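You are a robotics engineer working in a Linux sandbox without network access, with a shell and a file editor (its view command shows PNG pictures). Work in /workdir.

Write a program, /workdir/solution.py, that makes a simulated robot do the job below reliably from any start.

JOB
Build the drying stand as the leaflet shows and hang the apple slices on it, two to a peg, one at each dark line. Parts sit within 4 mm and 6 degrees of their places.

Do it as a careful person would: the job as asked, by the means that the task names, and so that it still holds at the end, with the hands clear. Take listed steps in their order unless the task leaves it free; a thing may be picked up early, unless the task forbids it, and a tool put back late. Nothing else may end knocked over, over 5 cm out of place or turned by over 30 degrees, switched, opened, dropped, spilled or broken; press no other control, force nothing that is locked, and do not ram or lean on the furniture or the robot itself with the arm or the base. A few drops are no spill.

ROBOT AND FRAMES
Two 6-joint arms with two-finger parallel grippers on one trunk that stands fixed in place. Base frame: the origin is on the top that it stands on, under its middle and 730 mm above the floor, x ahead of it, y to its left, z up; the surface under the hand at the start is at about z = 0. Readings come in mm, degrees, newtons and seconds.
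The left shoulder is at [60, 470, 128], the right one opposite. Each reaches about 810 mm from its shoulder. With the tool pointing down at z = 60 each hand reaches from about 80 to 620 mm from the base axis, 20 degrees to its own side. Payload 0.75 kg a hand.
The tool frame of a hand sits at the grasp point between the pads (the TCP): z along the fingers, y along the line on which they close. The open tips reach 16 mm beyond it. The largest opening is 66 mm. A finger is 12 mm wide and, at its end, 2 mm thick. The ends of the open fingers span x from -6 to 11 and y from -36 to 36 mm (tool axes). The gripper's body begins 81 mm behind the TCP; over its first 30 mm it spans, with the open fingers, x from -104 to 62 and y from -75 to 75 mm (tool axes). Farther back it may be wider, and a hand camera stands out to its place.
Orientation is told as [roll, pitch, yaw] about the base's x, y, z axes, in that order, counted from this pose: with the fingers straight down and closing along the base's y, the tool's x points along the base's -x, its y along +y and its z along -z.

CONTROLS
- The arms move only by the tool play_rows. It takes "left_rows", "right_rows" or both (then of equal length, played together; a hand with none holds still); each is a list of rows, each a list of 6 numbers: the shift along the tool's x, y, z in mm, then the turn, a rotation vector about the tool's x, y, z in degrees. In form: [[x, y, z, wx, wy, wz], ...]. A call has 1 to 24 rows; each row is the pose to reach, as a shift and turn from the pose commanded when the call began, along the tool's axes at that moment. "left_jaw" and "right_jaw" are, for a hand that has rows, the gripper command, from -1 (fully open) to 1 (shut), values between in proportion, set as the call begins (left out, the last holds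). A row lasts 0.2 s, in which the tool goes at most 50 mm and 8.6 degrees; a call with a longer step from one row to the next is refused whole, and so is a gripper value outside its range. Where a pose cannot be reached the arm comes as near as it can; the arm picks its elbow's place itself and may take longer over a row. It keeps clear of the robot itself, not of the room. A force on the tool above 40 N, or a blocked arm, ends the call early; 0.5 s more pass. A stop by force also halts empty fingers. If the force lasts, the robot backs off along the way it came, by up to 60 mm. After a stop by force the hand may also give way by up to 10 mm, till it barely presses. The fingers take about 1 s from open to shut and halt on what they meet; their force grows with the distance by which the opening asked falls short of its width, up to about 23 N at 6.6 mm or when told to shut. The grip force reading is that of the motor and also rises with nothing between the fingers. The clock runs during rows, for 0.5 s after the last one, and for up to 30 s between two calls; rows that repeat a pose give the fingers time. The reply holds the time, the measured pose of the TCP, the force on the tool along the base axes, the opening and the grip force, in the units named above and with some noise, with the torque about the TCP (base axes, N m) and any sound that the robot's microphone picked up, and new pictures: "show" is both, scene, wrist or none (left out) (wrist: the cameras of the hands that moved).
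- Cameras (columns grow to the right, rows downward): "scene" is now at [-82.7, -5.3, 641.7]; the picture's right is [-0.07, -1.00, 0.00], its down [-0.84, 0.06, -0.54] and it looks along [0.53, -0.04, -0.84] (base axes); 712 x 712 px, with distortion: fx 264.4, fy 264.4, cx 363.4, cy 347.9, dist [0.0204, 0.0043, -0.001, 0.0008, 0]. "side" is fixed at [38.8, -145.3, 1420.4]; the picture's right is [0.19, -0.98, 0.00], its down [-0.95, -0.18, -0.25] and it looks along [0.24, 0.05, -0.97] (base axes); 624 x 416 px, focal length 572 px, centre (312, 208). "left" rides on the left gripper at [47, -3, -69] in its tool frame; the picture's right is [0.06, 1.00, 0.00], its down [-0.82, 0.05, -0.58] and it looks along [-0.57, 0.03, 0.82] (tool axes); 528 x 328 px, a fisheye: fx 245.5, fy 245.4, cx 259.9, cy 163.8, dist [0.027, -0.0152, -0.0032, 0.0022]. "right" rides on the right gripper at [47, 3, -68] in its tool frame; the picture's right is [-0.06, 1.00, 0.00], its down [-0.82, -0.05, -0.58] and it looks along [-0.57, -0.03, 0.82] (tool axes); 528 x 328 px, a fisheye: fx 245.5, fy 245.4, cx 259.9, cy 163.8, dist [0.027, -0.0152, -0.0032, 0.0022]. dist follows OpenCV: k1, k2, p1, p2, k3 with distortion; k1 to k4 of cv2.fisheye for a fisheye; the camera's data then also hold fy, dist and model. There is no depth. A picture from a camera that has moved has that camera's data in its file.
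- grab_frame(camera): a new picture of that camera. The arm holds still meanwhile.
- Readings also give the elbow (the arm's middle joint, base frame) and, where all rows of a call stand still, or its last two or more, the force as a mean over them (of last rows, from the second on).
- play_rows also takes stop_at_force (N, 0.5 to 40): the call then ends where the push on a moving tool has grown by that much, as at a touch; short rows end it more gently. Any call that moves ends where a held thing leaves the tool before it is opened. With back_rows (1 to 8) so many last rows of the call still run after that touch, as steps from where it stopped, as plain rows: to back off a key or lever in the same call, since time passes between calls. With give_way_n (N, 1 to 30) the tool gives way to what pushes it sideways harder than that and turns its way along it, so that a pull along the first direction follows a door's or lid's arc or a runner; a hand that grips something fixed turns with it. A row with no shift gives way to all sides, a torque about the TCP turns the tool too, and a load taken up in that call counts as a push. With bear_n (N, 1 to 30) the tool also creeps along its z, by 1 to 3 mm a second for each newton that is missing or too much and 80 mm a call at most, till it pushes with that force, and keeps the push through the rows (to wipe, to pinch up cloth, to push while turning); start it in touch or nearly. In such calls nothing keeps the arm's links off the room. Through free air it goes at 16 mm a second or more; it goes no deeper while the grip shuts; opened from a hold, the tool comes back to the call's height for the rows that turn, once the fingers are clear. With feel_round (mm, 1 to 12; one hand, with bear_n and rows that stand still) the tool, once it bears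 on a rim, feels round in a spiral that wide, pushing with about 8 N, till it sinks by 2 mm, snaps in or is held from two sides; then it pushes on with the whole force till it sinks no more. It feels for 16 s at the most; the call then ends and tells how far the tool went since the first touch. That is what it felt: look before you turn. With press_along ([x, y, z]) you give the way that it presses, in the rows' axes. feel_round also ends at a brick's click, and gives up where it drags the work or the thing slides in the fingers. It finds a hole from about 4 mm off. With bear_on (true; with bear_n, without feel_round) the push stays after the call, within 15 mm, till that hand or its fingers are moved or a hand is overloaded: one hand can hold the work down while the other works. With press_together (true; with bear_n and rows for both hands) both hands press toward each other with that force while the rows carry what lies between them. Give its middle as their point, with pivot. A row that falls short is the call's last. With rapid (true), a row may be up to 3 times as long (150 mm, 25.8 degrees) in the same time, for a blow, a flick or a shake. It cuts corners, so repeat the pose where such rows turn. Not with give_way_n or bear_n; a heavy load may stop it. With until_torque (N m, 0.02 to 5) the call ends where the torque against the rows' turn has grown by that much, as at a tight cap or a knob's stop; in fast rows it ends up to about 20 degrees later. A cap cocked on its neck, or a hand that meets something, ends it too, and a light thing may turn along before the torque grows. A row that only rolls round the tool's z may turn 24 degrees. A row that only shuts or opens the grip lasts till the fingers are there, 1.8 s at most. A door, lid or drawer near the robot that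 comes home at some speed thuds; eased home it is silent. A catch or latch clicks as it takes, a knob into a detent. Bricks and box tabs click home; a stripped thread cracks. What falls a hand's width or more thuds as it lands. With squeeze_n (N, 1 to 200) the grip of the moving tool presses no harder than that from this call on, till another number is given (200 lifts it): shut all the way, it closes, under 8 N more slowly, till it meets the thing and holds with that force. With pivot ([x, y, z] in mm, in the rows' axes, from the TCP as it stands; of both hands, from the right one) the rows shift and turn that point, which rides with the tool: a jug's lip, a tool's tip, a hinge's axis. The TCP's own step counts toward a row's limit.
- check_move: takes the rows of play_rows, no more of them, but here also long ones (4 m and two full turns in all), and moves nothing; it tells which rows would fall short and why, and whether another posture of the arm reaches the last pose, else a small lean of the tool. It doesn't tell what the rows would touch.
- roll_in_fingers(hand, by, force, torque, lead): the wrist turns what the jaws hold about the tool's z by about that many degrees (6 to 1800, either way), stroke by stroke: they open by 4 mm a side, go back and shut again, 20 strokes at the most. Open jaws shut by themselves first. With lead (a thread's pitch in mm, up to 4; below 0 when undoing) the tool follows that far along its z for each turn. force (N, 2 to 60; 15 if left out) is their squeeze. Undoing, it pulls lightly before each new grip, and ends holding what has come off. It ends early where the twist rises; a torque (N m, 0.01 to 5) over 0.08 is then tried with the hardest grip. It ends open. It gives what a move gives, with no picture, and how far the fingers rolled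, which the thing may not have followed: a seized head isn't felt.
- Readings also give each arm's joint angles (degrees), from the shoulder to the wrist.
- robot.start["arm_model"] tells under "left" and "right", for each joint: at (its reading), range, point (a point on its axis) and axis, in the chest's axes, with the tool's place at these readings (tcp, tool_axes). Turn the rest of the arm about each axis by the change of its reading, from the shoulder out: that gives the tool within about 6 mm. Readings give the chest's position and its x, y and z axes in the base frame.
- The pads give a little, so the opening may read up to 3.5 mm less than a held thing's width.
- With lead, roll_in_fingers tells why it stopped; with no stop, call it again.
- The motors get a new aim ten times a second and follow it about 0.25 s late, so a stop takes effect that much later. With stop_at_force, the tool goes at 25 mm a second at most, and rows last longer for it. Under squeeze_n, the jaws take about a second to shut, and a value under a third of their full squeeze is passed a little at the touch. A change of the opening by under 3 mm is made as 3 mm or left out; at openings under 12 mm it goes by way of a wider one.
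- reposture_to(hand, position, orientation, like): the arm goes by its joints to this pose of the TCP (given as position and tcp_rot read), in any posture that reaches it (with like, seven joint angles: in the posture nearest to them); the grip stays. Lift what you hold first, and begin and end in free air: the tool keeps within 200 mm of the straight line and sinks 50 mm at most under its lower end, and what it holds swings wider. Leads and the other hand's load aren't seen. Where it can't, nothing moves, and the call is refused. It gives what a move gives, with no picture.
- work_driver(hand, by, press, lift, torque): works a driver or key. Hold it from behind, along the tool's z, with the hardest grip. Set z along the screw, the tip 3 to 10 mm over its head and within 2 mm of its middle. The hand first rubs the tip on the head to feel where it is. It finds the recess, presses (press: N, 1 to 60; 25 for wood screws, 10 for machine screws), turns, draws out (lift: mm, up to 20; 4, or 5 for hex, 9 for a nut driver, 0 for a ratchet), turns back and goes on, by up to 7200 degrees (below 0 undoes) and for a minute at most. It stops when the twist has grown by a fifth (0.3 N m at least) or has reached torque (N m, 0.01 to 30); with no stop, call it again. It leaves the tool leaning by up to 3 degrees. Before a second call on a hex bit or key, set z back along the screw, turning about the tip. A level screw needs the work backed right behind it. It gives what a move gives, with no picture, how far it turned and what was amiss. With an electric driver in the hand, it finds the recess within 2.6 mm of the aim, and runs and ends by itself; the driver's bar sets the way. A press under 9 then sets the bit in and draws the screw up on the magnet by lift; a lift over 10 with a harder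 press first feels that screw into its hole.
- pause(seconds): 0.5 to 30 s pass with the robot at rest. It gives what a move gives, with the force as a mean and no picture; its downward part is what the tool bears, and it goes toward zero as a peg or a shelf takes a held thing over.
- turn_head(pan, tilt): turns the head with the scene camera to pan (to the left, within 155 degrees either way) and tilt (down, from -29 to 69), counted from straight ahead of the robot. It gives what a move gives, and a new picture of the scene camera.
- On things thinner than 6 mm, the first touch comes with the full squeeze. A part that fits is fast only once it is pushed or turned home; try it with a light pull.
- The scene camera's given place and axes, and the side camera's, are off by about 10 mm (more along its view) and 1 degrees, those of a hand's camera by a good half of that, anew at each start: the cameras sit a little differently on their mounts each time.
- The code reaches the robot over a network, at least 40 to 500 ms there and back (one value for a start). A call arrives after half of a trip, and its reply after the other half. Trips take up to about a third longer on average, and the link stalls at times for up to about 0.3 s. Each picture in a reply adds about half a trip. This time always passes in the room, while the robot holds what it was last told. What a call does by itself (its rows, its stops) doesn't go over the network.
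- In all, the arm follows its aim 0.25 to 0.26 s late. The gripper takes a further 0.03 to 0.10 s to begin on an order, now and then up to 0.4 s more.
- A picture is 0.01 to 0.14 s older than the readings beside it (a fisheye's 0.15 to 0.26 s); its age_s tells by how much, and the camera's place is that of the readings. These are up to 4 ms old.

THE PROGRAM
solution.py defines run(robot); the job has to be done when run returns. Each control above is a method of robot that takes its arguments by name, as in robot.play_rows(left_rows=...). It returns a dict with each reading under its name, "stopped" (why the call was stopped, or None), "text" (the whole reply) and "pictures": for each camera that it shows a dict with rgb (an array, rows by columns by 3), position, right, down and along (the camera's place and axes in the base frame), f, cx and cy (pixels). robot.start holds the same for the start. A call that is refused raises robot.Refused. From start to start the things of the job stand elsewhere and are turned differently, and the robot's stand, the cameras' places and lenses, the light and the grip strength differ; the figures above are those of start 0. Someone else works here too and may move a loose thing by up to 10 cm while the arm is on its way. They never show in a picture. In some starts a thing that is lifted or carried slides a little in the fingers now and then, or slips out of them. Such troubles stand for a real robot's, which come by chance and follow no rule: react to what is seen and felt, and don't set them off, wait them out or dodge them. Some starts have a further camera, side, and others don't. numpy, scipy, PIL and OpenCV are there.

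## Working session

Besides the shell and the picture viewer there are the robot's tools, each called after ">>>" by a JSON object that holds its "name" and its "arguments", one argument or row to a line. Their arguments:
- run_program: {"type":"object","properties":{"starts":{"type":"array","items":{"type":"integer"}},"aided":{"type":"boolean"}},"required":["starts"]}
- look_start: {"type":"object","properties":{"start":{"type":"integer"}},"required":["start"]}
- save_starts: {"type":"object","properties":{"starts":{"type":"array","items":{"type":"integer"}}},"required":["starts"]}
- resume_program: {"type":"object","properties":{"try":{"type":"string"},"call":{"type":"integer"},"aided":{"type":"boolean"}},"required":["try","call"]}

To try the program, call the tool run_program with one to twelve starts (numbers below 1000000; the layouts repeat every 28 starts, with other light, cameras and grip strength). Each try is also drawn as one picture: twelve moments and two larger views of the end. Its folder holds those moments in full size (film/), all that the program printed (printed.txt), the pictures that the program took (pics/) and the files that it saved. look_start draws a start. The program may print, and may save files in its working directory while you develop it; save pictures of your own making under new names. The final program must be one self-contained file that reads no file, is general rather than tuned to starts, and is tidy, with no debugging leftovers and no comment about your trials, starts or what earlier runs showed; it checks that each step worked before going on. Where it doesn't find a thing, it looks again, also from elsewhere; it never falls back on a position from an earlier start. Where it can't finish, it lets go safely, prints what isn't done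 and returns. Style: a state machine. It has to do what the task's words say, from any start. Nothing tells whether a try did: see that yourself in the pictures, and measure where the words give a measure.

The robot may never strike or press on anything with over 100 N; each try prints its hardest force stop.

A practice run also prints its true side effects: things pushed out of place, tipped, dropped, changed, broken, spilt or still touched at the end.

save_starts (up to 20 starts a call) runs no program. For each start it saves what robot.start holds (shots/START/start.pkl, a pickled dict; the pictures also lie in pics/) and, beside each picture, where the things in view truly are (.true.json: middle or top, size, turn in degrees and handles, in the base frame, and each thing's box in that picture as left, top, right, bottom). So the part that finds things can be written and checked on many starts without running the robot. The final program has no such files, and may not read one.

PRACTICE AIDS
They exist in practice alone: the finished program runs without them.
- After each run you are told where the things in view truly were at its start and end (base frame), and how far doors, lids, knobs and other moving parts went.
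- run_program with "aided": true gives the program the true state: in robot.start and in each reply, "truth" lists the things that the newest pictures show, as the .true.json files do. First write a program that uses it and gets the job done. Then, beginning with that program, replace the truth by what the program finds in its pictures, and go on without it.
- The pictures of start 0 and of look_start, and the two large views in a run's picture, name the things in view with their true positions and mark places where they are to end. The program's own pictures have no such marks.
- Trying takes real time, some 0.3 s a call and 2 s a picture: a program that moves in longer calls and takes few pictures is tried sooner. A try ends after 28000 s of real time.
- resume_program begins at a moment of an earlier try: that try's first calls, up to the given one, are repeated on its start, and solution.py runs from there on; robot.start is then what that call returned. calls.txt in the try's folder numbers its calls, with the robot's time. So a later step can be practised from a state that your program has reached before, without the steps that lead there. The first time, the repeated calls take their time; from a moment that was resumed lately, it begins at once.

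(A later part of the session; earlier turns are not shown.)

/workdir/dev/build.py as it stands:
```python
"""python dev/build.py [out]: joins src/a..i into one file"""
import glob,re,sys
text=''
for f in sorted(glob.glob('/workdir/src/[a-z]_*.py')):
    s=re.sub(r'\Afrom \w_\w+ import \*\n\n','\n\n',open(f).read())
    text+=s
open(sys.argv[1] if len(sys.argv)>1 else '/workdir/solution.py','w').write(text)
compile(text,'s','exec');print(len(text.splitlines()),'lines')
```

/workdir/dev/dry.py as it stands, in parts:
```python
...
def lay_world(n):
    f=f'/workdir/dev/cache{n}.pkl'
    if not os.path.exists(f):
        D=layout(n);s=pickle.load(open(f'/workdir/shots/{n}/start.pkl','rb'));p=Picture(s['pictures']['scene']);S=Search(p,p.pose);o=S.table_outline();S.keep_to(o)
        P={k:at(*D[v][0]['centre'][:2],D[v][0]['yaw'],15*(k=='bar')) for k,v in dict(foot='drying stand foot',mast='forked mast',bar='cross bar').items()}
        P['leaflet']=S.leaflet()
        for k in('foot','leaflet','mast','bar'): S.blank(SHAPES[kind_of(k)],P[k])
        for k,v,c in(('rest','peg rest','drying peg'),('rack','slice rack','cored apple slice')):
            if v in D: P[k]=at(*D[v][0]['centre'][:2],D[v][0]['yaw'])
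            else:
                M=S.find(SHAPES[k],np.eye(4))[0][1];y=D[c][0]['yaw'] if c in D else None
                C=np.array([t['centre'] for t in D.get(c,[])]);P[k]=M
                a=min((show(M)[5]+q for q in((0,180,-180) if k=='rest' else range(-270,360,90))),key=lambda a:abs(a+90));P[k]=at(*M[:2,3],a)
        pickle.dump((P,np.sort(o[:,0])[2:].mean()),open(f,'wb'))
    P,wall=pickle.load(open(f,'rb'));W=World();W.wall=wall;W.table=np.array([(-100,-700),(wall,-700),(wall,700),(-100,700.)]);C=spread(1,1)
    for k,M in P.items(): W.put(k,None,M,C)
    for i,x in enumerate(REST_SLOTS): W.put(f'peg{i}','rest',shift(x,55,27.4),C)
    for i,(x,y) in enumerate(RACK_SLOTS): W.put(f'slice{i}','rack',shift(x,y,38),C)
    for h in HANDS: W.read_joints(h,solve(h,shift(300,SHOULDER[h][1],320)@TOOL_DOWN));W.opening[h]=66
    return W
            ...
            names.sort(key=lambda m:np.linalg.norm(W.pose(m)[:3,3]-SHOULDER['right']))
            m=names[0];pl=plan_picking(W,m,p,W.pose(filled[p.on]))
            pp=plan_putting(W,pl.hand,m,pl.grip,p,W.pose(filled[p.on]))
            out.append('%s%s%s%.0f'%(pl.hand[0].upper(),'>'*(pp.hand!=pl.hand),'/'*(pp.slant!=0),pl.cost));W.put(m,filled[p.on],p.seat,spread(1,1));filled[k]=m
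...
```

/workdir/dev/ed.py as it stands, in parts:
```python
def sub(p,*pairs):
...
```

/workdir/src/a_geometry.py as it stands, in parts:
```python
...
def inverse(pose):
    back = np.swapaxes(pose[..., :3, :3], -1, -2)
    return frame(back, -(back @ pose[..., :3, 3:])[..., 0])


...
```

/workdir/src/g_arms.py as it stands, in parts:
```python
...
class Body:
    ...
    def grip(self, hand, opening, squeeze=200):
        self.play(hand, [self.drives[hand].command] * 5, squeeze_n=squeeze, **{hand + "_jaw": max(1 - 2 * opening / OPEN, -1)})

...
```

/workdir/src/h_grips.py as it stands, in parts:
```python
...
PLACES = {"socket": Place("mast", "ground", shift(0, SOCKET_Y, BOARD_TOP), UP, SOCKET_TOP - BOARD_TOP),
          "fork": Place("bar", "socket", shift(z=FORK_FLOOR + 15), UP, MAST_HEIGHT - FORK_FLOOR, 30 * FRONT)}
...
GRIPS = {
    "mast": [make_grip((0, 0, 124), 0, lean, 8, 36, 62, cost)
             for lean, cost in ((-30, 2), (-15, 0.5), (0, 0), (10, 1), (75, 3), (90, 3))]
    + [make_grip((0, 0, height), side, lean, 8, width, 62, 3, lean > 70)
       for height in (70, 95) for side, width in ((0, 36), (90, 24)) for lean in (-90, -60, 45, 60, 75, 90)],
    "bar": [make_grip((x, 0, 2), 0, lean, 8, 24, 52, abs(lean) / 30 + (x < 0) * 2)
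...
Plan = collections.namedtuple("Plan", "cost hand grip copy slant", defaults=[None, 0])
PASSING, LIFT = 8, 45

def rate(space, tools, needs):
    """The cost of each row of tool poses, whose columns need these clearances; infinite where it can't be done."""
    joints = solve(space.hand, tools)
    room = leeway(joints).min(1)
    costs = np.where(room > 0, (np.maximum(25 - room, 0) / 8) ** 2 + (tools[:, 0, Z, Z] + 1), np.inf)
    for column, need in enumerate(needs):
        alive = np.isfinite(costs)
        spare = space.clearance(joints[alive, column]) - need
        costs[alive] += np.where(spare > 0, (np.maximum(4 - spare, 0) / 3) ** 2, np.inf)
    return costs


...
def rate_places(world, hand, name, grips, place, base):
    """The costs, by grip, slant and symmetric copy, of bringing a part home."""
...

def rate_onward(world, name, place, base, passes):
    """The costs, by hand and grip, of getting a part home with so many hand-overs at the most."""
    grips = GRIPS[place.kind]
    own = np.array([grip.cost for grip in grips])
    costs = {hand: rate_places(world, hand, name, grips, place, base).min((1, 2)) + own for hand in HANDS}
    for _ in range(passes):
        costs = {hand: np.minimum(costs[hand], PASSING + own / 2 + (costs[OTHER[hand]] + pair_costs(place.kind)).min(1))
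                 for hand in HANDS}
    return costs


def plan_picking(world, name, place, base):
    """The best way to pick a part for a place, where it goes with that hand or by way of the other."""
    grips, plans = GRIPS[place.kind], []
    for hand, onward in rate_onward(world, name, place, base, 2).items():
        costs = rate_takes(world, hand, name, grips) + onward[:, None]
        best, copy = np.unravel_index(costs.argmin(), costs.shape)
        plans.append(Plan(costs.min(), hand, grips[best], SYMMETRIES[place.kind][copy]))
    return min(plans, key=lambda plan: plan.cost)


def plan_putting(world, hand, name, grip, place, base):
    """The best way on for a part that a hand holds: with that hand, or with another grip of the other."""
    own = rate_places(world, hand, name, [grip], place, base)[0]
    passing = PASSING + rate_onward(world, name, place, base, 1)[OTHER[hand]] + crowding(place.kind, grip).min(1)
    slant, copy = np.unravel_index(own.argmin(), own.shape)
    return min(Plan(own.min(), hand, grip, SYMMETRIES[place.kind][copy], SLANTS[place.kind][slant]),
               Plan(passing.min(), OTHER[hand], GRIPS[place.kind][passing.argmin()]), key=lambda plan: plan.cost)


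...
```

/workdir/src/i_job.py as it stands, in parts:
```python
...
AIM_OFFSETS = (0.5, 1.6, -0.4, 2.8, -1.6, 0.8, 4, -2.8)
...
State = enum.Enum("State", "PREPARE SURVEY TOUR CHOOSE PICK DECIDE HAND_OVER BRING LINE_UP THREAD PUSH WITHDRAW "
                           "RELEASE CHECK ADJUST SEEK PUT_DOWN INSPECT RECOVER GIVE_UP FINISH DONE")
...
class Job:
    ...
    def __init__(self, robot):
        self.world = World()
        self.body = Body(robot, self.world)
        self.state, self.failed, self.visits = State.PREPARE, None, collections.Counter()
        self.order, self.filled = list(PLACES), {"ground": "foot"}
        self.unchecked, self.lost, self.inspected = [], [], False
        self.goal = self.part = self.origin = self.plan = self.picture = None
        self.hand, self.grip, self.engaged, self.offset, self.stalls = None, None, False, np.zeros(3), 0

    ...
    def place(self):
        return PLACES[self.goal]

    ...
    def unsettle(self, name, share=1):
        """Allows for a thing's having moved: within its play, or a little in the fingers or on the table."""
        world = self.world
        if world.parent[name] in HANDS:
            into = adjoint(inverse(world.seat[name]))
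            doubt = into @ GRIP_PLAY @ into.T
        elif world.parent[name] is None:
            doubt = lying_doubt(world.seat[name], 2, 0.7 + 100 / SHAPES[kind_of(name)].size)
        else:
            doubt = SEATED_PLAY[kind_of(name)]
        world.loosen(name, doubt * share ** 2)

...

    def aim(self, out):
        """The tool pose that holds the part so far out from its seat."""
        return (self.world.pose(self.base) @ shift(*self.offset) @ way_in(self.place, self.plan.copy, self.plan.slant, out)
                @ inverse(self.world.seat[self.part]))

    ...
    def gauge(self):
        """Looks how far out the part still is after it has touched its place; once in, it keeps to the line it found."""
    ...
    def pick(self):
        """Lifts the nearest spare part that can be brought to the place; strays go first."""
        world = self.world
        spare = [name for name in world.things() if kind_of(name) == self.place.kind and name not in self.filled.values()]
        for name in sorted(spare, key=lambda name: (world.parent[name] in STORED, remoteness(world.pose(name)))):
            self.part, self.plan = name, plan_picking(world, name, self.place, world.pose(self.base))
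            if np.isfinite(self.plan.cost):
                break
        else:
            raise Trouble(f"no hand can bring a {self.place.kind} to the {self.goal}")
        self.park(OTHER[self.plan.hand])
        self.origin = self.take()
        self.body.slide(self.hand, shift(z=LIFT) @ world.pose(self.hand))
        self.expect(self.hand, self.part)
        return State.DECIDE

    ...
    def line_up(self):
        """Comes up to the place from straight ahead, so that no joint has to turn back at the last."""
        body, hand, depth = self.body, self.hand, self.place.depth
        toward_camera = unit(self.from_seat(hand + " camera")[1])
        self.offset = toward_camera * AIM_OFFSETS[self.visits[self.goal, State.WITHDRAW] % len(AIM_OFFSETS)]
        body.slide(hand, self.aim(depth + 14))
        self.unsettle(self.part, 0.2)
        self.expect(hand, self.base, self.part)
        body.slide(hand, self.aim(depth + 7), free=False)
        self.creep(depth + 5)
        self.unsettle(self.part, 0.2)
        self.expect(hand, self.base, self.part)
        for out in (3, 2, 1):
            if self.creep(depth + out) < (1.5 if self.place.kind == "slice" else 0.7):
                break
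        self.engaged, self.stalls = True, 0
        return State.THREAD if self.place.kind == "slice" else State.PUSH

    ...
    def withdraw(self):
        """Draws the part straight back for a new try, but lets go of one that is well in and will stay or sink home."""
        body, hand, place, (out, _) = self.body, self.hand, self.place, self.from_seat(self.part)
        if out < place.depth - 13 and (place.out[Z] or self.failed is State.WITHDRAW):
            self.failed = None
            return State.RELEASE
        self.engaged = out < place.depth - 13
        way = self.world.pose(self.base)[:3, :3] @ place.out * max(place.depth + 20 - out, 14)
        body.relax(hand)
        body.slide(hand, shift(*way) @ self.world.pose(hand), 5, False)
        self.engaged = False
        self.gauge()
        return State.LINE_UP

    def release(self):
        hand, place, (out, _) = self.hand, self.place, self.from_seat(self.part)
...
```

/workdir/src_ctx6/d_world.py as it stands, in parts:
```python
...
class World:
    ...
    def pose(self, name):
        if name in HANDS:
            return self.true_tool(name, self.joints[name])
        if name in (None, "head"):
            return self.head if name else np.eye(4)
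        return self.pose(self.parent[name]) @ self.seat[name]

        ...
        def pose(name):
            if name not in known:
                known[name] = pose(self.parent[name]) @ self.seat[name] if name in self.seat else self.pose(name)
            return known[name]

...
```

```bash
cd /workdir; cp -r src src_ctx7; cd dev; cat > /tmp/e1.py <<'E'
import sys;sys.path.insert(0,'/workdir/dev')
from ed import sub
sub('h_grips.py',
("""    costs = np.where(room > 0, (np.maximum(25 - room, 0) / 8) ** 2 + (tools[:, 0, Z, Z] + 1), np.inf)
""","""    tightness = (np.maximum(25 - room, 0) / 8) ** 2 + np.maximum(9 - room, 0)
    costs = np.where(room > 0, tightness + tools[:, 0, Z, Z] + 1, np.inf)
"""),
("""def rate_onward(world, name, place, base, passes):
    \"\"\"The costs, by hand and grip, of getting a part home with so many hand-overs at the most.\"\"\"
    grips = GRIPS[place.kind]
    own = np.array([grip.cost for grip in grips])
    costs = {hand: rate_places(world, hand, name, grips, place, base).min((1, 2)) + own for hand in HANDS}
""","""def rate_onward(world, name, place, base, misses, passes):
    \"\"\"The costs, by hand and grip, of getting a part home with so many hand-overs at the most.

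    Each time that a hand has missed the place counts against it.
    \"\"\"
    grips = GRIPS[place.kind]
    own = np.array([grip.cost for grip in grips])
    costs = {hand: rate_places(world, hand, name, grips, place, base).min((1, 2)) + own + MISSING * misses[hand]
             for hand in HANDS}
"""),
("PASSING, LIFT = 8, 45","PASSING, MISSING = 8, 3\nLIFT = 45"),
("def plan_picking(world, name, place, base):","def plan_picking(world, name, place, base, misses):"),
("rate_onward(world, name, place, base, 2)","rate_onward(world, name, place, base, misses, 2)"),
("def plan_putting(world, hand, name, grip, place, base):","def plan_putting(world, hand, name, grip, place, base, misses):"),
("own = rate_places(world, hand, name, [grip], place, base)[0]","own = rate_places(world, hand, name, [grip], place, base)[0] + MISSING * misses[hand]"),
("rate_onward(world, name, place, base, 1)","rate_onward(world, name, place, base, misses, 1)"),
)
sub('i_job.py',
("""        self.order, self.filled = list(PLACES), {"ground": "foot"}
""","""        self.order, self.filled = list(PLACES), {"ground": "foot"}
        self.misses = collections.defaultdict(collections.Counter)
"""),
("self.part, self.plan = name, plan_picking(world, name, self.place, world.pose(self.base))",
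 "self.part, self.plan = name, plan_picking(world, name, self.place, world.pose(self.base), self.misses[self.goal])"),
("""        world = self.world
        self.grip = self.grip._replace(pose=inverse(world.seat[self.part]))
        self.plan = plan_putting(world, self.hand, self.part, self.grip, self.place, world.pose(self.base))
""","""        self.plan = self.way_on()
"""),
("""    def aim(self, out):
""","""    def way_on(self):
        \"\"\"The best plan for the held part, as it now sits in the fingers.\"\"\"
        world = self.world
        self.grip = self.grip._replace(pose=inverse(world.seat[self.part]))
        return plan_putting(world, self.hand, self.part, self.grip, self.place, world.pose(self.base), self.misses[self.goal])

    def aim(self, out):
"""),
("AIM_OFFSETS[self.visits[self.goal, State.WITHDRAW] % len(AIM_OFFSETS)]","AIM_OFFSETS[self.misses[self.goal][hand] % len(AIM_OFFSETS)]"),
("""        self.engaged = False
        self.gauge()
        return State.LINE_UP
""","""        self.engaged = False
        self.misses[self.goal][hand] += 1
        self.gauge()
        return State.LINE_UP if self.way_on().hand == hand else State.DECIDE
"""),
)
sub('/workdir/dev/dry.py',("W.pose(filled[p.on]))\n            pp","W.pose(filled[p.on]),collections.Counter())\n            pp"),("pl.grip,p,W.pose(filled[p.on]))","pl.grip,p,W.pose(filled[p.on]),collections.Counter())"))
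E
python /tmp/e1.py; (python dry.py $(seq 0 13) > d1.txt &  python dry.py $(seq 14 27) > d2.txt; wait); cat d1.txt d2.txt
```

```text
 0 [ 497. -120.  180.] 801 L>15 R1 | R24 R9 L6 L4 | R0 R/5 R0 R/3 | R0 R/9 R0 R5 | 36s
 1 [ 461. -122.  -97.] 808 R3 R1 | L3 L7 L>17 L>17 | R0 R0 R0 R0 | R0 R0 R0 R0 | 9s
 2 [ 476. -133. -176.] 687 R1 R1 | R14 R10 L5 L5 | R0 R/3 R0 R2 | R0 R/3 R0 R2 | 9s
 3 [ 479. -190.    3.] 720 R2 R1 | R5 R14 L>17 L>17 | R1 R1 R0 R0 | R0 R0 R0 R0 | 7s
 4 [ 467. -132.   -2.] 722 L24 R4 | R3 R3 R4 R7 | R0 R0 R0 R0 | R0 R0 R0 R0 | 8s
 5 [ 413. -188. -179.] 765 R2 R0 | R8 R9 L5 L4 | R0 R0 R0 R0 | R0 R0 R0 R0 | 8s
 6 [ 444. -126.  -84.] 857 R4 R1 | L3 L7 L>17 L>17 | R0 R0 R0 R0 | R0 R0 R0 R0 | 9s
 7 [ 392. -165.  166.] 758 L>15 R0 | R8 R9 L4 L3 | R0 R0 R0 R0 | R0 R0 R0 R0 | 8s
 8 [ 533. -207. -167.] 797 R1 R2 | R11 R13 L>17 L>17 | R0 R2 R0 R0 | R0 R2 R0 R0 | 7s
 9 [ 455. -136.  -95.] 856 R4 R3 | L3 L9 L>17 L>17 | R0 R0 R0 R0 | R0 R0 R0 R0 | 8s
10 [441. -90. -94.] 834 R5 R3 | L3 L3 L>17 L>17 | R0 R0 R0 R0 | R0 R0 R0 R0 | 9s
11 [ 423. -174.  179.] 670 R2 R0 | R11 R6 L5 L4 | R0 R/3 R0 R0 | R0 R/3 R0 R0 | 9s
12 [ 315. -176.  -88.] 690 R0 R0 | L3 R4 R7 L>17 | R2 R0 R0 R0 | R0 R0 R0 R0 | 10s
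13 [ 353. -129.   86.] 773 L5 R4 | L10 L12 L>17 L>18 | R0 R0 R0 R0 | R0 R0 R0 R0 | 9s
14 [ 397. -158.  104.] 759 R7 R0 | L5 L13 L>18 L>18 | R0 R1 R0 R1 | R0 R1 R0 R1 | 36s
15 [ 552. -181. -173.] 842 R2 R1 | R17 R13 L>17 L>17 | R0 R/6 R0 R2 | R0 R/9 R0 R2 | 8s
16 [342. -53.   0.] 628 L10 L4 | L>17 L16 L13 L15 | R0 R0 R0 R0 | R0 R1 R0 R0 | 10s
17 [ 363. -134.  -96.] 754 L6 R0 | L3 L4 R12 L>17 | R0 R0 R0 R0 | R0 R0 R0 R0 | 10s
18 [ 460. -133.  -90.] 831 R4 R1 | L3 L9 L>17 L>17 | R0 R0 R0 R0 | R0 R0 R0 R0 | 8s
19 [ 528. -124.   -2.] 756 L>17 R4 | R4 R7 R10 R13 | R0 R9 R0 R2 | R0 R1 R0 R0 | 7s
20 [ 392. -114.   96.] 809 R0 R0 | L6 L12 L>18 L>18 | R0 R2 R0 R2 | R0 R2 R0 R2 | 8s
21 [ 441. -151.  -87.] 822 R2 R2 | L3 L12 L>17 L>17 | R0 R0 R0 R0 | R0 R0 R0 R0 | 8s
22 [ 434. -222.    8.] 732 L>15 R0 | R5 R6 L>17 L>17 | R1 R0 R0 R0 | R0 R0 R0 R0 | 8s
23 [ 403. -136.   87.] 746 R0 R2 | L9 R9 L>17 L>18 | R0 R0 R0 R0 | R0 R0 R0 R0 | 8s
24 [ 429. -169.  174.] 674 R1 R0 | R17 R9 L5 L4 | R1 R/3 R0 R0 | R0 R/3 R0 R0 | 8s
25 [ 568. -225. -171.] 852 R2 R3 | R12 R8 R15 L>17 | R0 R/4 R0 R2 | R0 R/5 R0 R2 | 7s
26 [ 558. -209. -163.] 836 R2 R3 | R10 R7 L>17 L>17 | R0 R/4 R0 R1 | R0 R/4 R0 R1 | 7s
27 [307. -44. -90.] 705 L3 R1 | L4 L7 L9 L12 | R0 R0 R0 R0 | R0 R0 R0 R0 | 11s
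```

```bash
cd /workdir; grep -n "misses" src/*.py | cut -c1-170; cat solution.py; python dev/build.py /tmp/b.py
```

```text
src/h_grips.py:133:def rate_onward(world, name, place, base, misses, passes):
src/h_grips.py:140:    costs = {hand: rate_places(world, hand, name, grips, place, base).min((1, 2)) + own + MISSING * misses[hand]
src/h_grips.py:148:def plan_picking(world, name, place, base, misses):
src/h_grips.py:151:    for hand, onward in rate_onward(world, name, place, base, misses, 2).items():
src/h_grips.py:158:def plan_putting(world, hand, name, grip, place, base, misses):
src/h_grips.py:160:    own = rate_places(world, hand, name, [grip], place, base)[0] + MISSING * misses[hand]
src/h_grips.py:161:    passing = PASSING + rate_onward(world, name, place, base, misses, 1)[OTHER[hand]] + crowding(place.kind, grip).min(1)
src/i_job.py:54:        self.misses = collections.defaultdict(collections.Counter)
src/i_job.py:223:        return plan_putting(world, self.hand, self.part, self.grip, self.place, world.pose(self.base), self.misses[self.goal])
src/i_job.py:359:            self.part, self.plan = name, plan_picking(world, name, self.place, world.pose(self.base), self.misses[self.goal])
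src/i_job.py:403:        self.offset = toward_camera * AIM_OFFSETS[self.misses[self.goal][hand] % len(AIM_OFFSETS)]
src/i_job.py:456:        self.misses[self.goal][hand] += 1
import sys
sys.path.insert(0, '/workdir/dev')
import hook


def run(robot):
    hook.run(robot)
2178 lines
```

>>> {"name": "run_program", "arguments": {
  "starts": [73,74,75,76,77,78,79,80,81,82,83]
}}

```text
start 73: the program ran to its end; ended at 1351 s after 543 calls; force stops 0; side effects: none; picture: runs/028_start73/film.png
truly, at the start (base frame, mm): drying stand foot middle [363.0, -134.0, 29.0], turned -96.0 degrees; forked mast middle [438.0, 259.0, 73.0], turned -89.0 degrees; cross bar middle [166.0, -81.0, 15.0], turned 101.0 degrees; drying peg middle [287.0, 229.0, 27.0], turned -74.0 degrees; cored apple slice middle [340.0, -392.0, 38.0], turned -93.0 degrees; cored apple slice middle [336.0, -472.0, 38.0], turned -93.0 degrees; drying peg middle [300.0, 187.0, 27.0], turned -74.0 degrees; cored apple slice middle [384.0, -394.0, 38.0], turned -93.0 degrees; cored apple slice middle [379.0, -474.0, 38.0], turned -93.0 degrees; drying peg middle [311.0, 148.0, 27.0], turned -74.0 degrees; cored apple slice middle [428.0, -397.0, 38.0], turned -93.0 degrees; cored apple slice middle [423.0, -476.0, 38.0], turned -93.0 degrees; drying peg middle [323.0, 108.0, 27.0], turned -74.0 degrees; cored apple slice middle [472.0, -399.0, 38.0], turned -93.0 degrees; cored apple slice middle [467.0, -479.0, 38.0], turned -93.0 degrees; peg rest middle [296.0, 165.0, 14.0], turned -74.0 degrees
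truly, at the end (base frame, mm): drying stand foot middle [363.0, -134.0, 29.0], turned -96.0 degrees; forked mast middle [416.0, -139.0, 97.0], turned -96.0 degrees; cross bar middle [414.0, -139.0, 155.0], turned -96.0 degrees; drying peg middle [344.0, -257.0, 148.0], turned 83.0 degrees; cored apple slice middle [379.0, -11.0, 143.0], turned 91.0 degrees; cored apple slice middle [362.0, -179.0, 143.0], turned 85.0 degrees; drying peg middle [353.0, -177.0, 148.0], turned -101.0 degrees; cored apple slice middle [371.0, -89.0, 143.0], turned 84.0 degrees; cored apple slice middle [354.0, -259.0, 143.0], turned -98.0 degrees; drying peg middle [362.0, -87.0, 148.0], turned -102.0 degrees; cored apple slice middle [334.0, -7.0, 138.0], turned 88.0 degrees; cored apple slice middle [317.0, -172.0, 138.0], turned 85.0 degrees; drying peg middle [370.0, -9.0, 148.0], turned -97.0 degrees; cored apple slice middle [326.0, -81.0, 138.0], turned 84.0 degrees; cored apple slice middle [308.0, -254.0, 138.0], turned 86.0 degrees; slice rack middle [403.0, -435.0, 12.0], turned -93.0 degrees
undone [] end DONE 14 calls 543 real 1642

start 74: the program ran to its end; ended at 1157 s after 529 calls; force stops 0; side effects: none; picture: runs/028_start74/film.png
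truly, at the start (base frame, mm): drying stand foot middle [460.0, -133.0, 29.0], turned -90.0 degrees; forked mast middle [212.0, -168.0, 73.0], turned -37.0 degrees; cross bar middle [316.0, -181.0, 15.0], turned -83.0 degrees; drying peg middle [395.0, 231.0, 27.0], turned -91.0 degrees; cored apple slice middle [292.0, -409.0, 38.0], turned -102.0 degrees; cored apple slice middle [275.0, -487.0, 38.0], turned -102.0 degrees; drying peg middle [394.0, 188.0, 27.0], turned -91.0 degrees; cored apple slice middle [335.0, -418.0, 38.0], turned -102.0 degrees; cored apple slice middle [318.0, -496.0, 38.0], turned -102.0 degrees; drying peg middle [394.0, 147.0, 27.0], turned -91.0 degrees; cored apple slice middle [378.0, -427.0, 38.0], turned -102.0 degrees; cored apple slice middle [361.0, -506.0, 38.0], turned -102.0 degrees; drying peg middle [394.0, 105.0, 27.0], turned -91.0 degrees; cored apple slice middle [421.0, -437.0, 38.0], turned -102.0 degrees; cored apple slice middle [404.0, -515.0, 38.0], turned -102.0 degrees; peg rest middle [384.0, 167.0, 14.0], turned -91.0 degrees
truly, at the end (base frame, mm): drying stand foot middle [460.0, -133.0, 29.0], turned -90.0 degrees; forked mast middle [514.0, -133.0, 97.0], turned -90.0 degrees; cross bar middle [512.0, -134.0, 155.0], turned -90.0 degrees; drying peg middle [455.0, -258.0, 148.0], turned 88.0 degrees; cored apple slice middle [466.0, -11.0, 143.0], turned 98.0 degrees; cored apple slice middle [464.0, -178.0, 143.0], turned 90.0 degrees; drying peg middle [455.0, -179.0, 148.0], turned 91.0 degrees; cored apple slice middle [464.0, -89.0, 143.0], turned 96.0 degrees; cored apple slice middle [465.0, -259.0, 143.0], turned 91.0 degrees; drying peg middle [455.0, -88.0, 148.0], turned -95.0 degrees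; cored apple slice middle [419.0, -13.0, 138.0], turned -86.0 degrees; cored apple slice middle [417.0, -179.0, 138.0], turned -92.0 degrees; drying peg middle [456.0, -10.0, 148.0], turned -92.0 degrees; cored apple slice middle [419.0, -89.0, 138.0], turned -92.0 degrees; cored apple slice middle [417.0, -256.0, 138.0], turned -93.0 degrees; slice rack middle [347.0, -462.0, 12.0], turned -102.0 degrees
undone [] end DONE 14 calls 529 real 1446

start 75: the program ran to its end; ended at 1046 s after 509 calls; force stops 0; side effects: none; picture: runs/028_start75/film.png
truly, at the start (base frame, mm): drying stand foot middle [528.0, -124.0, 29.0], turned -2.0 degrees; forked mast middle [347.0, 283.0, 73.0], turned -116.0 degrees; cross bar middle [187.0, -255.0, 15.0], turned 121.0 degrees; drying peg middle [382.0, 152.0, 27.0], turned -122.0 degrees; cored apple slice middle [411.0, -302.0, 38.0], turned -85.0 degrees; cored apple slice middle [418.0, -382.0, 38.0], turned -85.0 degrees; drying peg middle [359.0, 115.0, 27.0], turned -122.0 degrees; cored apple slice middle [455.0, -299.0, 38.0], turned -85.0 degrees; cored apple slice middle [462.0, -378.0, 38.0], turned -85.0 degrees; drying peg middle [337.0, 81.0, 27.0], turned -122.0 degrees; cored apple slice middle [498.0, -295.0, 38.0], turned -85.0 degrees; cored apple slice middle [505.0, -374.0, 38.0], turned -85.0 degrees; drying peg middle [315.0, 46.0, 27.0], turned -122.0 degrees; cored apple slice middle [542.0, -291.0, 38.0], turned -85.0 degrees; cored apple slice middle [549.0, -371.0, 38.0], turned -85.0 degrees; peg rest middle [340.0, 104.0, 14.0], turned -122.0 degrees
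truly, at the end (base frame, mm): drying stand foot middle [528.0, -124.0, 29.0], turned -3.0 degrees; forked mast middle [530.0, -70.0, 97.0], turned 178.0 degrees; cross bar middle [530.0, -72.0, 155.0], turned -2.0 degrees; drying peg middle [402.0, -124.0, 148.0], turned -12.0 degrees; cored apple slice middle [655.0, -125.0, 143.0], turned 173.0 degrees; cored apple slice middle [481.0, -119.0, 143.0], turned 173.0 degrees; drying peg middle [481.0, -127.0, 148.0], turned -34.0 degrees; cored apple slice middle [574.0, -123.0, 143.0], turned 173.0 degrees; cored apple slice middle [403.0, -114.0, 143.0], turned -7.0 degrees; drying peg middle [573.0, -131.0, 148.0], turned -11.0 degrees; cored apple slice middle [653.0, -172.0, 138.0], turned 173.0 degrees; cored apple slice middle [479.0, -165.0, 138.0], turned -8.0 degrees; drying peg middle [653.0, -135.0, 148.0], turned -29.0 degrees; cored apple slice middle [573.0, -169.0, 138.0], turned 177.0 degrees; cored apple slice middle [401.0, -160.0, 138.0], turned 179.0 degrees; slice rack middle [480.0, -336.0, 12.0], turned -85.0 degrees
undone [] end DONE 14 calls 509 real 1360

start 76: the program ran to its end; ended at 1082 s after 422 calls; force stops 0; side effects: none; picture: runs/028_start76/film.png
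truly, at the start (base frame, mm): drying stand foot middle [392.0, -114.0, 29.0], turned 96.0 degrees; forked mast middle [154.0, -118.0, 73.0], turned 151.0 degrees; cross bar middle [238.0, -103.0, 15.0], turned -93.0 degrees; drying peg middle [432.0, 292.0, 27.0], turned -85.0 degrees; cored apple slice middle [367.0, -403.0, 38.0], turned -65.0 degrees; cored apple slice middle [401.0, -475.0, 38.0], turned -65.0 degrees; drying peg middle [436.0, 248.0, 27.0], turned -85.0 degrees; cored apple slice middle [406.0, -384.0, 38.0], turned -65.0 degrees; cored apple slice middle [441.0, -456.0, 38.0], turned -65.0 degrees; drying peg middle [440.0, 208.0, 27.0], turned -85.0 degrees; cored apple slice middle [446.0, -365.0, 38.0], turned -65.0 degrees; cored apple slice middle [480.0, -438.0, 38.0], turned -65.0 degrees; drying peg middle [444.0, 166.0, 27.0], turned -85.0 degrees; cored apple slice middle [486.0, -346.0, 38.0], turned -65.0 degrees; cored apple slice middle [520.0, -419.0, 38.0], turned -65.0 degrees; peg rest middle [428.0, 227.0, 14.0], turned -85.0 degrees
truly, at the end (base frame, mm): drying stand foot middle [442.0, -133.0, 29.0], turned 96.0 degrees; forked mast middle [387.0, -138.0, 97.0], turned -84.0 degrees; cross bar middle [387.0, -138.0, 154.0], turned 96.0 degrees; drying peg middle [431.0, 295.0, 27.0], turned -84.0 degrees; cored apple slice middle [367.0, -403.0, 38.0], turned -65.0 degrees; cored apple slice middle [401.0, -475.0, 38.0], turned -65.0 degrees; drying peg middle [436.0, 252.0, 27.0], turned -84.0 degrees; cored apple slice middle [406.0, -384.0, 38.0], turned -65.0 degrees; cored apple slice middle [441.0, -456.0, 38.0], turned -65.0 degrees; drying peg middle [440.0, 212.0, 27.0], turned -84.0 degrees; cored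 apple slice middle [446.0, -365.0, 38.0], turned -65.0 degrees; cored apple slice middle [480.0, -438.0, 38.0], turned -65.0 degrees; drying peg middle [448.0, 169.0, 27.0], turned -84.0 degrees; cored apple slice middle [486.0, -346.0, 38.0], turned -65.0 degrees; cored apple slice middle [520.0, -419.0, 38.0], turned -65.0 degrees; slice rack middle [443.0, -411.0, 12.0], turned -65.0 degrees
undone ['hole 4', 'hole 3', 'hole 2', 'hole 1', 'inner line of peg 2', 'inner line of peg 4', 'inner line of peg 1', 'inner line of peg 3', 'outer line of peg 2', 'outer line of peg 4', 'outer line of peg 1', 'outer line of peg 3'] end DONE 2 calls 422 real 1283

start 77: the program ran to its end; ended at 1111 s after 549 calls; force stops 0; side effects: none; picture: runs/028_start77/film.png
truly, at the start (base frame, mm): drying stand foot middle [441.0, -151.0, 29.0], turned -87.0 degrees; forked mast middle [298.0, 8.0, 73.0], turned -78.0 degrees; cross bar middle [205.0, -149.0, 15.0], turned 98.0 degrees; drying peg middle [448.0, 195.0, 27.0], turned -77.0 degrees; cored apple slice middle [392.0, -432.0, 38.0], turned -88.0 degrees; cored apple slice middle [395.0, -512.0, 38.0], turned -88.0 degrees; drying peg middle [458.0, 153.0, 27.0], turned -77.0 degrees; cored apple slice middle [436.0, -430.0, 38.0], turned -88.0 degrees; cored apple slice middle [439.0, -510.0, 38.0], turned -88.0 degrees; drying peg middle [467.0, 114.0, 27.0], turned -77.0 degrees; cored apple slice middle [480.0, -428.0, 38.0], turned -88.0 degrees; cored apple slice middle [483.0, -508.0, 38.0], turned -88.0 degrees; drying peg middle [477.0, 73.0, 27.0], turned -77.0 degrees; cored apple slice middle [524.0, -426.0, 38.0], turned -88.0 degrees; cored apple slice middle [527.0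, -506.0, 38.0], turned -88.0 degrees; peg rest middle [453.0, 131.0, 14.0], turned -77.0 degrees
truly, at the end (base frame, mm): drying stand foot middle [441.0, -151.0, 29.0], turned -87.0 degrees; forked mast middle [494.0, -148.0, 97.0], turned -87.0 degrees; cross bar middle [492.0, -149.0, 155.0], turned -87.0 degrees; drying peg middle [442.0, -276.0, 148.0], turned 91.0 degrees; cored apple slice middle [449.0, -195.0, 143.0], turned -87.0 degrees; cored apple slice middle [439.0, -26.0, 143.0], turned 100.0 degrees; drying peg middle [437.0, -196.0, 148.0], turned 93.0 degrees; cored apple slice middle [450.0, -274.0, 143.0], turned -89.0 degrees; cored apple slice middle [442.0, -107.0, 143.0], turned 101.0 degrees; drying peg middle [433.0, -108.0, 148.0], turned -87.0 degrees; cored apple slice middle [401.0, -196.0, 138.0], turned -89.0 degrees; cored apple slice middle [392.0, -31.0, 138.0], turned 97.0 degrees; drying peg middle [429.0, -28.0, 148.0], turned -87.0 degrees; cored apple slice middle [405.0, -277.0, 138.0], turned 95.0 degrees; cored apple slice middle [396.0, -111.0, 138.0], turned -85.0 degrees; slice rack middle [459.0, -469.0, 12.0], turned -88.0 degrees
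undone [] end DONE 14 calls 549 real 1492

start 78: the program ran to its end; ended at 640 s after 250 calls; force stops 0; side effects: none; picture: runs/028_start78/film.png
truly, at the start (base frame, mm): drying stand foot middle [434.0, -222.0, 29.0], turned 8.0 degrees; forked mast middle [269.0, 158.0, 73.0], turned 43.0 degrees; cross bar middle [398.0, -48.0, 15.0], turned -177.0 degrees; drying peg middle [464.0, 184.0, 27.0], turned -83.0 degrees; cored apple slice middle [232.0, -387.0, 38.0], turned -95.0 degrees; cored apple slice middle [224.0, -467.0, 38.0], turned -95.0 degrees; drying peg middle [469.0, 140.0, 27.0], turned -83.0 degrees; cored apple slice middle [275.0, -391.0, 38.0], turned -95.0 degrees; cored apple slice middle [268.0, -471.0, 38.0], turned -95.0 degrees; drying peg middle [474.0, 100.0, 27.0], turned -83.0 degrees; cored apple slice middle [319.0, -395.0, 38.0], turned -95.0 degrees; cored apple slice middle [311.0, -475.0, 38.0], turned -95.0 degrees; drying peg middle [479.0, 59.0, 27.0], turned -83.0 degrees; cored apple slice middle [363.0, -400.0, 38.0], turned -95.0 degrees; cored apple slice middle [355.0, -479.0, 38.0], turned -95.0 degrees; peg rest middle [462.0, 119.0, 14.0], turned -83.0 degrees
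truly, at the end (base frame, mm): drying stand foot middle [434.0, -222.0, 29.0], turned 8.0 degrees; forked mast middle [531.0, -480.0, 73.0], turned 0.0 degrees; cross bar middle [398.0, -48.0, 15.0], turned -177.0 degrees; drying peg middle [464.0, 184.0, 27.0], turned -83.0 degrees; cored apple slice middle [232.0, -387.0, 38.0], turned -95.0 degrees; cored apple slice middle [224.0, -467.0, 38.0], turned -95.0 degrees; drying peg middle [469.0, 140.0, 27.0], turned -83.0 degrees; cored apple slice middle [275.0, -391.0, 38.0], turned -95.0 degrees; cored apple slice middle [268.0, -471.0, 38.0], turned -95.0 degrees; drying peg middle [474.0, 100.0, 27.0], turned -83.0 degrees; cored apple slice middle [319.0, -395.0, 38.0], turned -95.0 degrees; cored apple slice middle [311.0, -475.0, 38.0], turned -95.0 degrees; drying peg middle [479.0, 59.0, 27.0], turned -83.0 degrees; cored apple slice middle [363.0, -400.0, 38.0], turned -95.0 degrees; cored apple slice middle [355.0, -479.0, 38.0], turned -95.0 degrees; slice rack middle [293.0, -433.0, 12.0], turned -95.0 degrees
undone ['socket', 'fork', 'hole 1', 'hole 2', 'hole 3', 'hole 4', 'inner line of peg 3', 'inner line of peg 1', 'inner line of peg 4', 'inner line of peg 2', 'outer line of peg 3', 'outer line of peg 1', 'outer line of peg 4', 'outer line of peg 2'] end DONE 0 calls 250 real 777

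start 79: the program ran to its end; ended at 1515 s after 708 calls; force stops 0; side effects: none; picture: runs/028_start79/film.png
truly, at the start (base frame, mm): drying stand foot middle [403.0, -136.0, 29.0], turned 87.0 degrees; forked mast middle [206.0, -50.0, 73.0], turned 20.0 degrees; cross bar middle [234.0, -449.0, 15.0], turned 89.0 degrees; drying peg middle [393.0, 222.0, 27.0], turned -87.0 degrees; cored apple slice middle [367.0, -390.0, 38.0], turned -102.0 degrees; cored apple slice middle [351.0, -468.0, 38.0], turned -102.0 degrees; drying peg middle [396.0, 179.0, 27.0], turned -87.0 degrees; cored apple slice middle [410.0, -399.0, 38.0], turned -102.0 degrees; cored apple slice middle [394.0, -477.0, 38.0], turned -102.0 degrees; drying peg middle [398.0, 138.0, 27.0], turned -87.0 degrees; cored apple slice middle [453.0, -407.0, 38.0], turned -102.0 degrees; cored apple slice middle [437.0, -486.0, 38.0], turned -102.0 degrees; drying peg middle [401.0, 96.0, 27.0], turned -87.0 degrees; cored apple slice middle [496.0, -416.0, 38.0], turned -102.0 degrees; cored apple slice middle [480.0, -495.0, 38.0], turned -102.0 degrees; peg rest middle [387.0, 158.0, 14.0], turned -87.0 degrees
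truly, at the end (base frame, mm): drying stand foot middle [403.0, -136.0, 29.0], turned 87.0 degrees; forked mast middle [350.0, -133.0, 97.0], turned 87.0 degrees; cross bar middle [352.0, -133.0, 155.0], turned -93.0 degrees; drying peg middle [401.0, -262.0, 148.0], turned 96.0 degrees; cored apple slice middle [406.0, -10.0, 143.0], turned -99.0 degrees; cored apple slice middle [395.0, -180.0, 143.0], turned 83.0 degrees; drying peg middle [406.0, -181.0, 148.0], turned -97.0 degrees; cored apple slice middle [401.0, -92.0, 143.0], turned -95.0 degrees; cored apple slice middle [391.0, -261.0, 143.0], turned 83.0 degrees; drying peg middle [411.0, -91.0, 148.0], turned -64.0 degrees; cored apple slice middle [453.0, -13.0, 138.0], turned -99.0 degrees; cored apple slice middle [443.0, -184.0, 138.0], turned 84.0 degrees; drying peg middle [416.0, -11.0, 148.0], turned -102.0 degrees; cored apple slice middle [447.0, -92.0, 138.0], turned -99.0 degrees; cored apple slice middle [437.0, -264.0, 138.0], turned 82.0 degrees; slice rack middle [422.0, -442.0, 12.0], turned -102.0 degrees
undone [] end DONE 14 calls 708 real 1929

start 80: the program ran to its end; ended at 1132 s after 490 calls; force stops 0; side effects: none; picture: runs/028_start80/film.png
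truly, at the start (base frame, mm): drying stand foot middle [429.0, -169.0, 29.0], turned 174.0 degrees; forked mast middle [56.0, -130.0, 73.0], turned -70.0 degrees; cross bar middle [157.0, -94.0, 15.0], turned -94.0 degrees; drying peg middle [248.0, 250.0, 27.0], turned -60.0 degrees; cored apple slice middle [215.0, -358.0, 38.0], turned -85.0 degrees; cored apple slice middle [222.0, -437.0, 38.0], turned -85.0 degrees; drying peg middle [270.0, 212.0, 27.0], turned -60.0 degrees; cored apple slice middle [259.0, -354.0, 38.0], turned -85.0 degrees; cored apple slice middle [266.0, -433.0, 38.0], turned -85.0 degrees; drying peg middle [290.0, 177.0, 27.0], turned -60.0 degrees; cored apple slice middle [303.0, -350.0, 38.0], turned -85.0 degrees; cored apple slice middle [310.0, -430.0, 38.0], turned -85.0 degrees; drying peg middle [311.0, 141.0, 27.0], turned -60.0 degrees; cored apple slice middle [347.0, -346.0, 38.0], turned -85.0 degrees; cored apple slice middle [354.0, -426.0, 38.0], turned -85.0 degrees; leaflet middle [505.0, 186.0, 133.0], turned -85.0 degrees
truly, at the end (base frame, mm): drying stand foot middle [429.0, -169.0, 29.0], turned 174.0 degrees; forked mast middle [422.0, -223.0, 97.0], turned 174.0 degrees; cross bar middle [422.0, -221.0, 155.0], turned -6.0 degrees; drying peg middle [305.0, -151.0, 148.0], turned 172.0 degrees; cored apple slice middle [553.0, -188.0, 143.0], turned 179.0 degrees; cored apple slice middle [383.0, -169.0, 143.0], turned -8.0 degrees; drying peg middle [384.0, -159.0, 148.0], turned -155.0 degrees; cored apple slice middle [471.0, -179.0, 143.0], turned 1.0 degrees; cored apple slice middle [304.0, -160.0, 143.0], turned 177.0 degrees; drying peg middle [473.0, -169.0, 148.0], turned 176.0 degrees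; cored apple slice middle [560.0, -142.0, 138.0], turned 9.0 degrees; cored apple slice middle [388.0, -123.0, 138.0], turned 175.0 degrees; drying peg middle [554.0, -178.0, 148.0], turned 171.0 degrees; cored apple slice middle [477.0, -135.0, 138.0], turned 16.0 degrees; cored apple slice middle [309.0, -115.0, 138.0], turned 172.0 degrees; slice rack middle [284.0, -392.0, 12.0], turned -85.0 degrees
undone [] end DONE 14 calls 490 real 1443

start 81: the program ran to its end; ended at 1097 s after 526 calls; force stops 0; side effects: none; picture: runs/028_start81/film.png
truly, at the start (base frame, mm): drying stand foot middle [568.0, -225.0, 29.0], turned -171.0 degrees; forked mast middle [461.0, -71.0, 73.0], turned -177.0 degrees; cross bar middle [215.0, -85.0, 15.0], turned -80.0 degrees; drying peg middle [384.0, 222.0, 27.0], turned -73.0 degrees; cored apple slice middle [373.0, -427.0, 38.0], turned -77.0 degrees; cored apple slice middle [391.0, -505.0, 38.0], turned -77.0 degrees; drying peg middle [397.0, 181.0, 27.0], turned -73.0 degrees; cored apple slice middle [416.0, -417.0, 38.0], turned -77.0 degrees; cored apple slice middle [434.0, -495.0, 38.0], turned -77.0 degrees; drying peg middle [408.0, 142.0, 27.0], turned -73.0 degrees; cored apple slice middle [459.0, -407.0, 38.0], turned -77.0 degrees; cored apple slice middle [477.0, -485.0, 38.0], turned -77.0 degrees; drying peg middle [420.0, 102.0, 27.0], turned -73.0 degrees; cored apple slice middle [501.0, -397.0, 38.0], turned -77.0 degrees; cored apple slice middle [519.0, -475.0, 38.0], turned -77.0 degrees; peg rest middle [393.0, 158.0, 14.0], turned -73.0 degrees
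truly, at the end (base frame, mm): drying stand foot middle [568.0, -225.0, 29.0], turned -171.0 degrees; forked mast middle [577.0, -278.0, 97.0], turned -171.0 degrees; cross bar middle [576.0, -276.0, 155.0], turned -171.0 degrees; drying peg middle [444.0, -239.0, 148.0], turned 10.0 degrees; cored apple slice middle [524.0, -236.0, 143.0], turned 15.0 degrees; cored apple slice middle [692.0, -208.0, 143.0], turned 19.0 degrees; drying peg middle [524.0, -226.0, 148.0], turned -171.0 degrees; cored apple slice middle [446.0, -249.0, 143.0], turned 15.0 degrees; cored apple slice middle [613.0, -222.0, 143.0], turned 31.0 degrees; drying peg middle [610.0, -213.0, 148.0], turned -165.0 degrees; cored apple slice middle [519.0, -192.0, 138.0], turned -170.0 degrees; cored apple slice middle [685.0, -164.0, 138.0], turned 29.0 degrees; drying peg middle [691.0, -200.0, 148.0], turned -170.0 degrees; cored apple slice middle [440.0, -203.0, 138.0], turned 15.0 degrees; cored apple slice middle [603.0, -176.0, 138.0], turned 19.0 degrees; slice rack middle [446.0, -451.0, 12.0], turned -77.0 degrees
undone [] end DONE 14 calls 526 real 1489

start 82: the program ran to its end; ended at 2202 s after 682 calls; force stops 0; side effects: gr peg on the floor; picture: runs/028_start82/film.png
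truly, at the start (base frame, mm): drying stand foot middle [558.0, -209.0, 29.0], turned -163.0 degrees; forked mast middle [260.0, 55.0, 73.0], turned -59.0 degrees; cross bar middle [348.0, 112.0, 15.0], turned 84.0 degrees; drying peg middle [461.0, 180.0, 27.0], turned -87.0 degrees; cored apple slice middle [331.0, -417.0, 38.0], turned -92.0 degrees; cored apple slice middle [329.0, -497.0, 38.0], turned -92.0 degrees; drying peg middle [464.0, 136.0, 27.0], turned -87.0 degrees; cored apple slice middle [375.0, -418.0, 38.0], turned -92.0 degrees; cored apple slice middle [373.0, -498.0, 38.0], turned -92.0 degrees; drying peg middle [467.0, 96.0, 27.0], turned -87.0 degrees; cored apple slice middle [419.0, -420.0, 38.0], turned -92.0 degrees; cored apple slice middle [417.0, -500.0, 38.0], turned -92.0 degrees; drying peg middle [469.0, 54.0, 27.0], turned -87.0 degrees; cored apple slice middle [463.0, -421.0, 38.0], turned -92.0 degrees; cored apple slice middle [461.0, -501.0, 38.0], turned -92.0 degrees; peg rest middle [455.0, 115.0, 14.0], turned -87.0 degrees
truly, at the end (base frame, mm): drying stand foot middle [558.0, -209.0, 29.0], turned -163.0 degrees; forked mast middle [561.0, -60.0, 12.0], turned 144.0 degrees; cross bar middle [545.0, -160.0, 39.0], turned 24.0 degrees; drying peg middle [461.0, 181.0, 27.0], turned -86.0 degrees; cored apple slice middle [331.0, -417.0, 38.0], turned -92.0 degrees; cored apple slice middle [329.0, -497.0, 38.0], turned -92.0 degrees; drying peg middle [464.0, 137.0, 27.0], turned -86.0 degrees; cored apple slice middle [375.0, -418.0, 38.0], turned -92.0 degrees; cored apple slice middle [373.0, -498.0, 38.0], turned -92.0 degrees; drying peg middle [467.0, 97.0, 27.0], turned -86.0 degrees; cored apple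 slice middle [419.0, -420.0, 38.0], turned -92.0 degrees; cored apple slice middle [417.0, -500.0, 38.0], turned -92.0 degrees; drying peg middle [-219.0, 462.0, -724.0], turned 74.0 degrees; cored apple slice middle [463.0, -421.0, 38.0], turned -92.0 degrees; cored apple slice middle [461.0, -501.0, 38.0], turned -92.0 degrees; slice rack middle [396.0, -459.0, 12.0], turned -92.0 degrees
undone ['fork', 'hole 4', 'hole 3', 'hole 2', 'hole 1', 'inner line of peg 2', 'inner line of peg 4', 'inner line of peg 1', 'inner line of peg 3', 'outer line of peg 2', 'outer line of peg 4', 'outer line of peg 1', 'outer line of peg 3'] end DONE 1 calls 682 real 2667

start 83: the program ran to its end; ended at 2140 s after 856 calls; force stops 0; side effects: none; picture: runs/028_start83/film.png
truly, at the start (base frame, mm): drying stand foot middle [307.0, -44.0, 29.0], turned -90.0 degrees; forked mast middle [56.0, 111.0, 73.0], turned 135.0 degrees; cross bar middle [111.0, -81.0, 15.0], turned -105.0 degrees; drying peg middle [265.0, 297.0, 27.0], turned -125.0 degrees; cored apple slice middle [226.0, -366.0, 38.0], turned -75.0 degrees; cored apple slice middle [247.0, -443.0, 38.0], turned -75.0 degrees; drying peg middle [240.0, 261.0, 27.0], turned -125.0 degrees; cored apple slice middle [269.0, -354.0, 38.0], turned -75.0 degrees; cored apple slice middle [290.0, -431.0, 38.0], turned -75.0 degrees; drying peg middle [217.0, 228.0, 27.0], turned -125.0 degrees; cored apple slice middle [311.0, -343.0, 38.0], turned -75.0 degrees; cored apple slice middle [332.0, -420.0, 38.0], turned -75.0 degrees; drying peg middle [192.0, 194.0, 27.0], turned -125.0 degrees; cored apple slice middle [354.0, -331.0, 38.0], turned -75.0 degrees; cored apple slice middle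 [375.0, -408.0, 38.0], turned -75.0 degrees; slice rack middle [301.0, -387.0, 12.0], turned -75.0 degrees
truly, at the end (base frame, mm): drying stand foot middle [319.0, -42.0, 29.0], turned -91.0 degrees; forked mast middle [372.0, -43.0, 97.0], turned 89.0 degrees; cross bar middle [371.0, -43.0, 155.0], turned 89.0 degrees; drying peg middle [315.0, 83.0, 148.0], turned -81.0 degrees; cored apple slice middle [313.0, -86.0, 138.0], turned -80.0 degrees; cored apple slice middle [362.0, -105.0, 28.0], turned 70.0 degrees; drying peg middle [303.0, -86.0, 143.0], turned -99.0 degrees; cored apple slice middle [321.0, -166.0, 143.0], turned 90.0 degrees; cored apple slice middle [324.0, 84.0, 143.0], turned 110.0 degrees; drying peg middle [314.0, 1.0, 149.0], turned 82.0 degrees; cored apple slice middle [267.0, -84.0, 129.0], turned 91.0 degrees; cored apple slice middle [324.0, 1.0, 144.0], turned 94.0 degrees; drying peg middle [312.0, -167.0, 148.0], turned 90.0 degrees; cored apple slice middle [275.0, -166.0, 138.0], turned 90.0 degrees; cored apple slice middle [279.0, 84.0, 138.0], turned 96.0 degrees; slice rack middle [299.0, -387.0, 12.0], turned -75.0 degrees
undone ['hole 3', 'outer line of peg 2'] end DONE 13 calls 856 real 2638
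```

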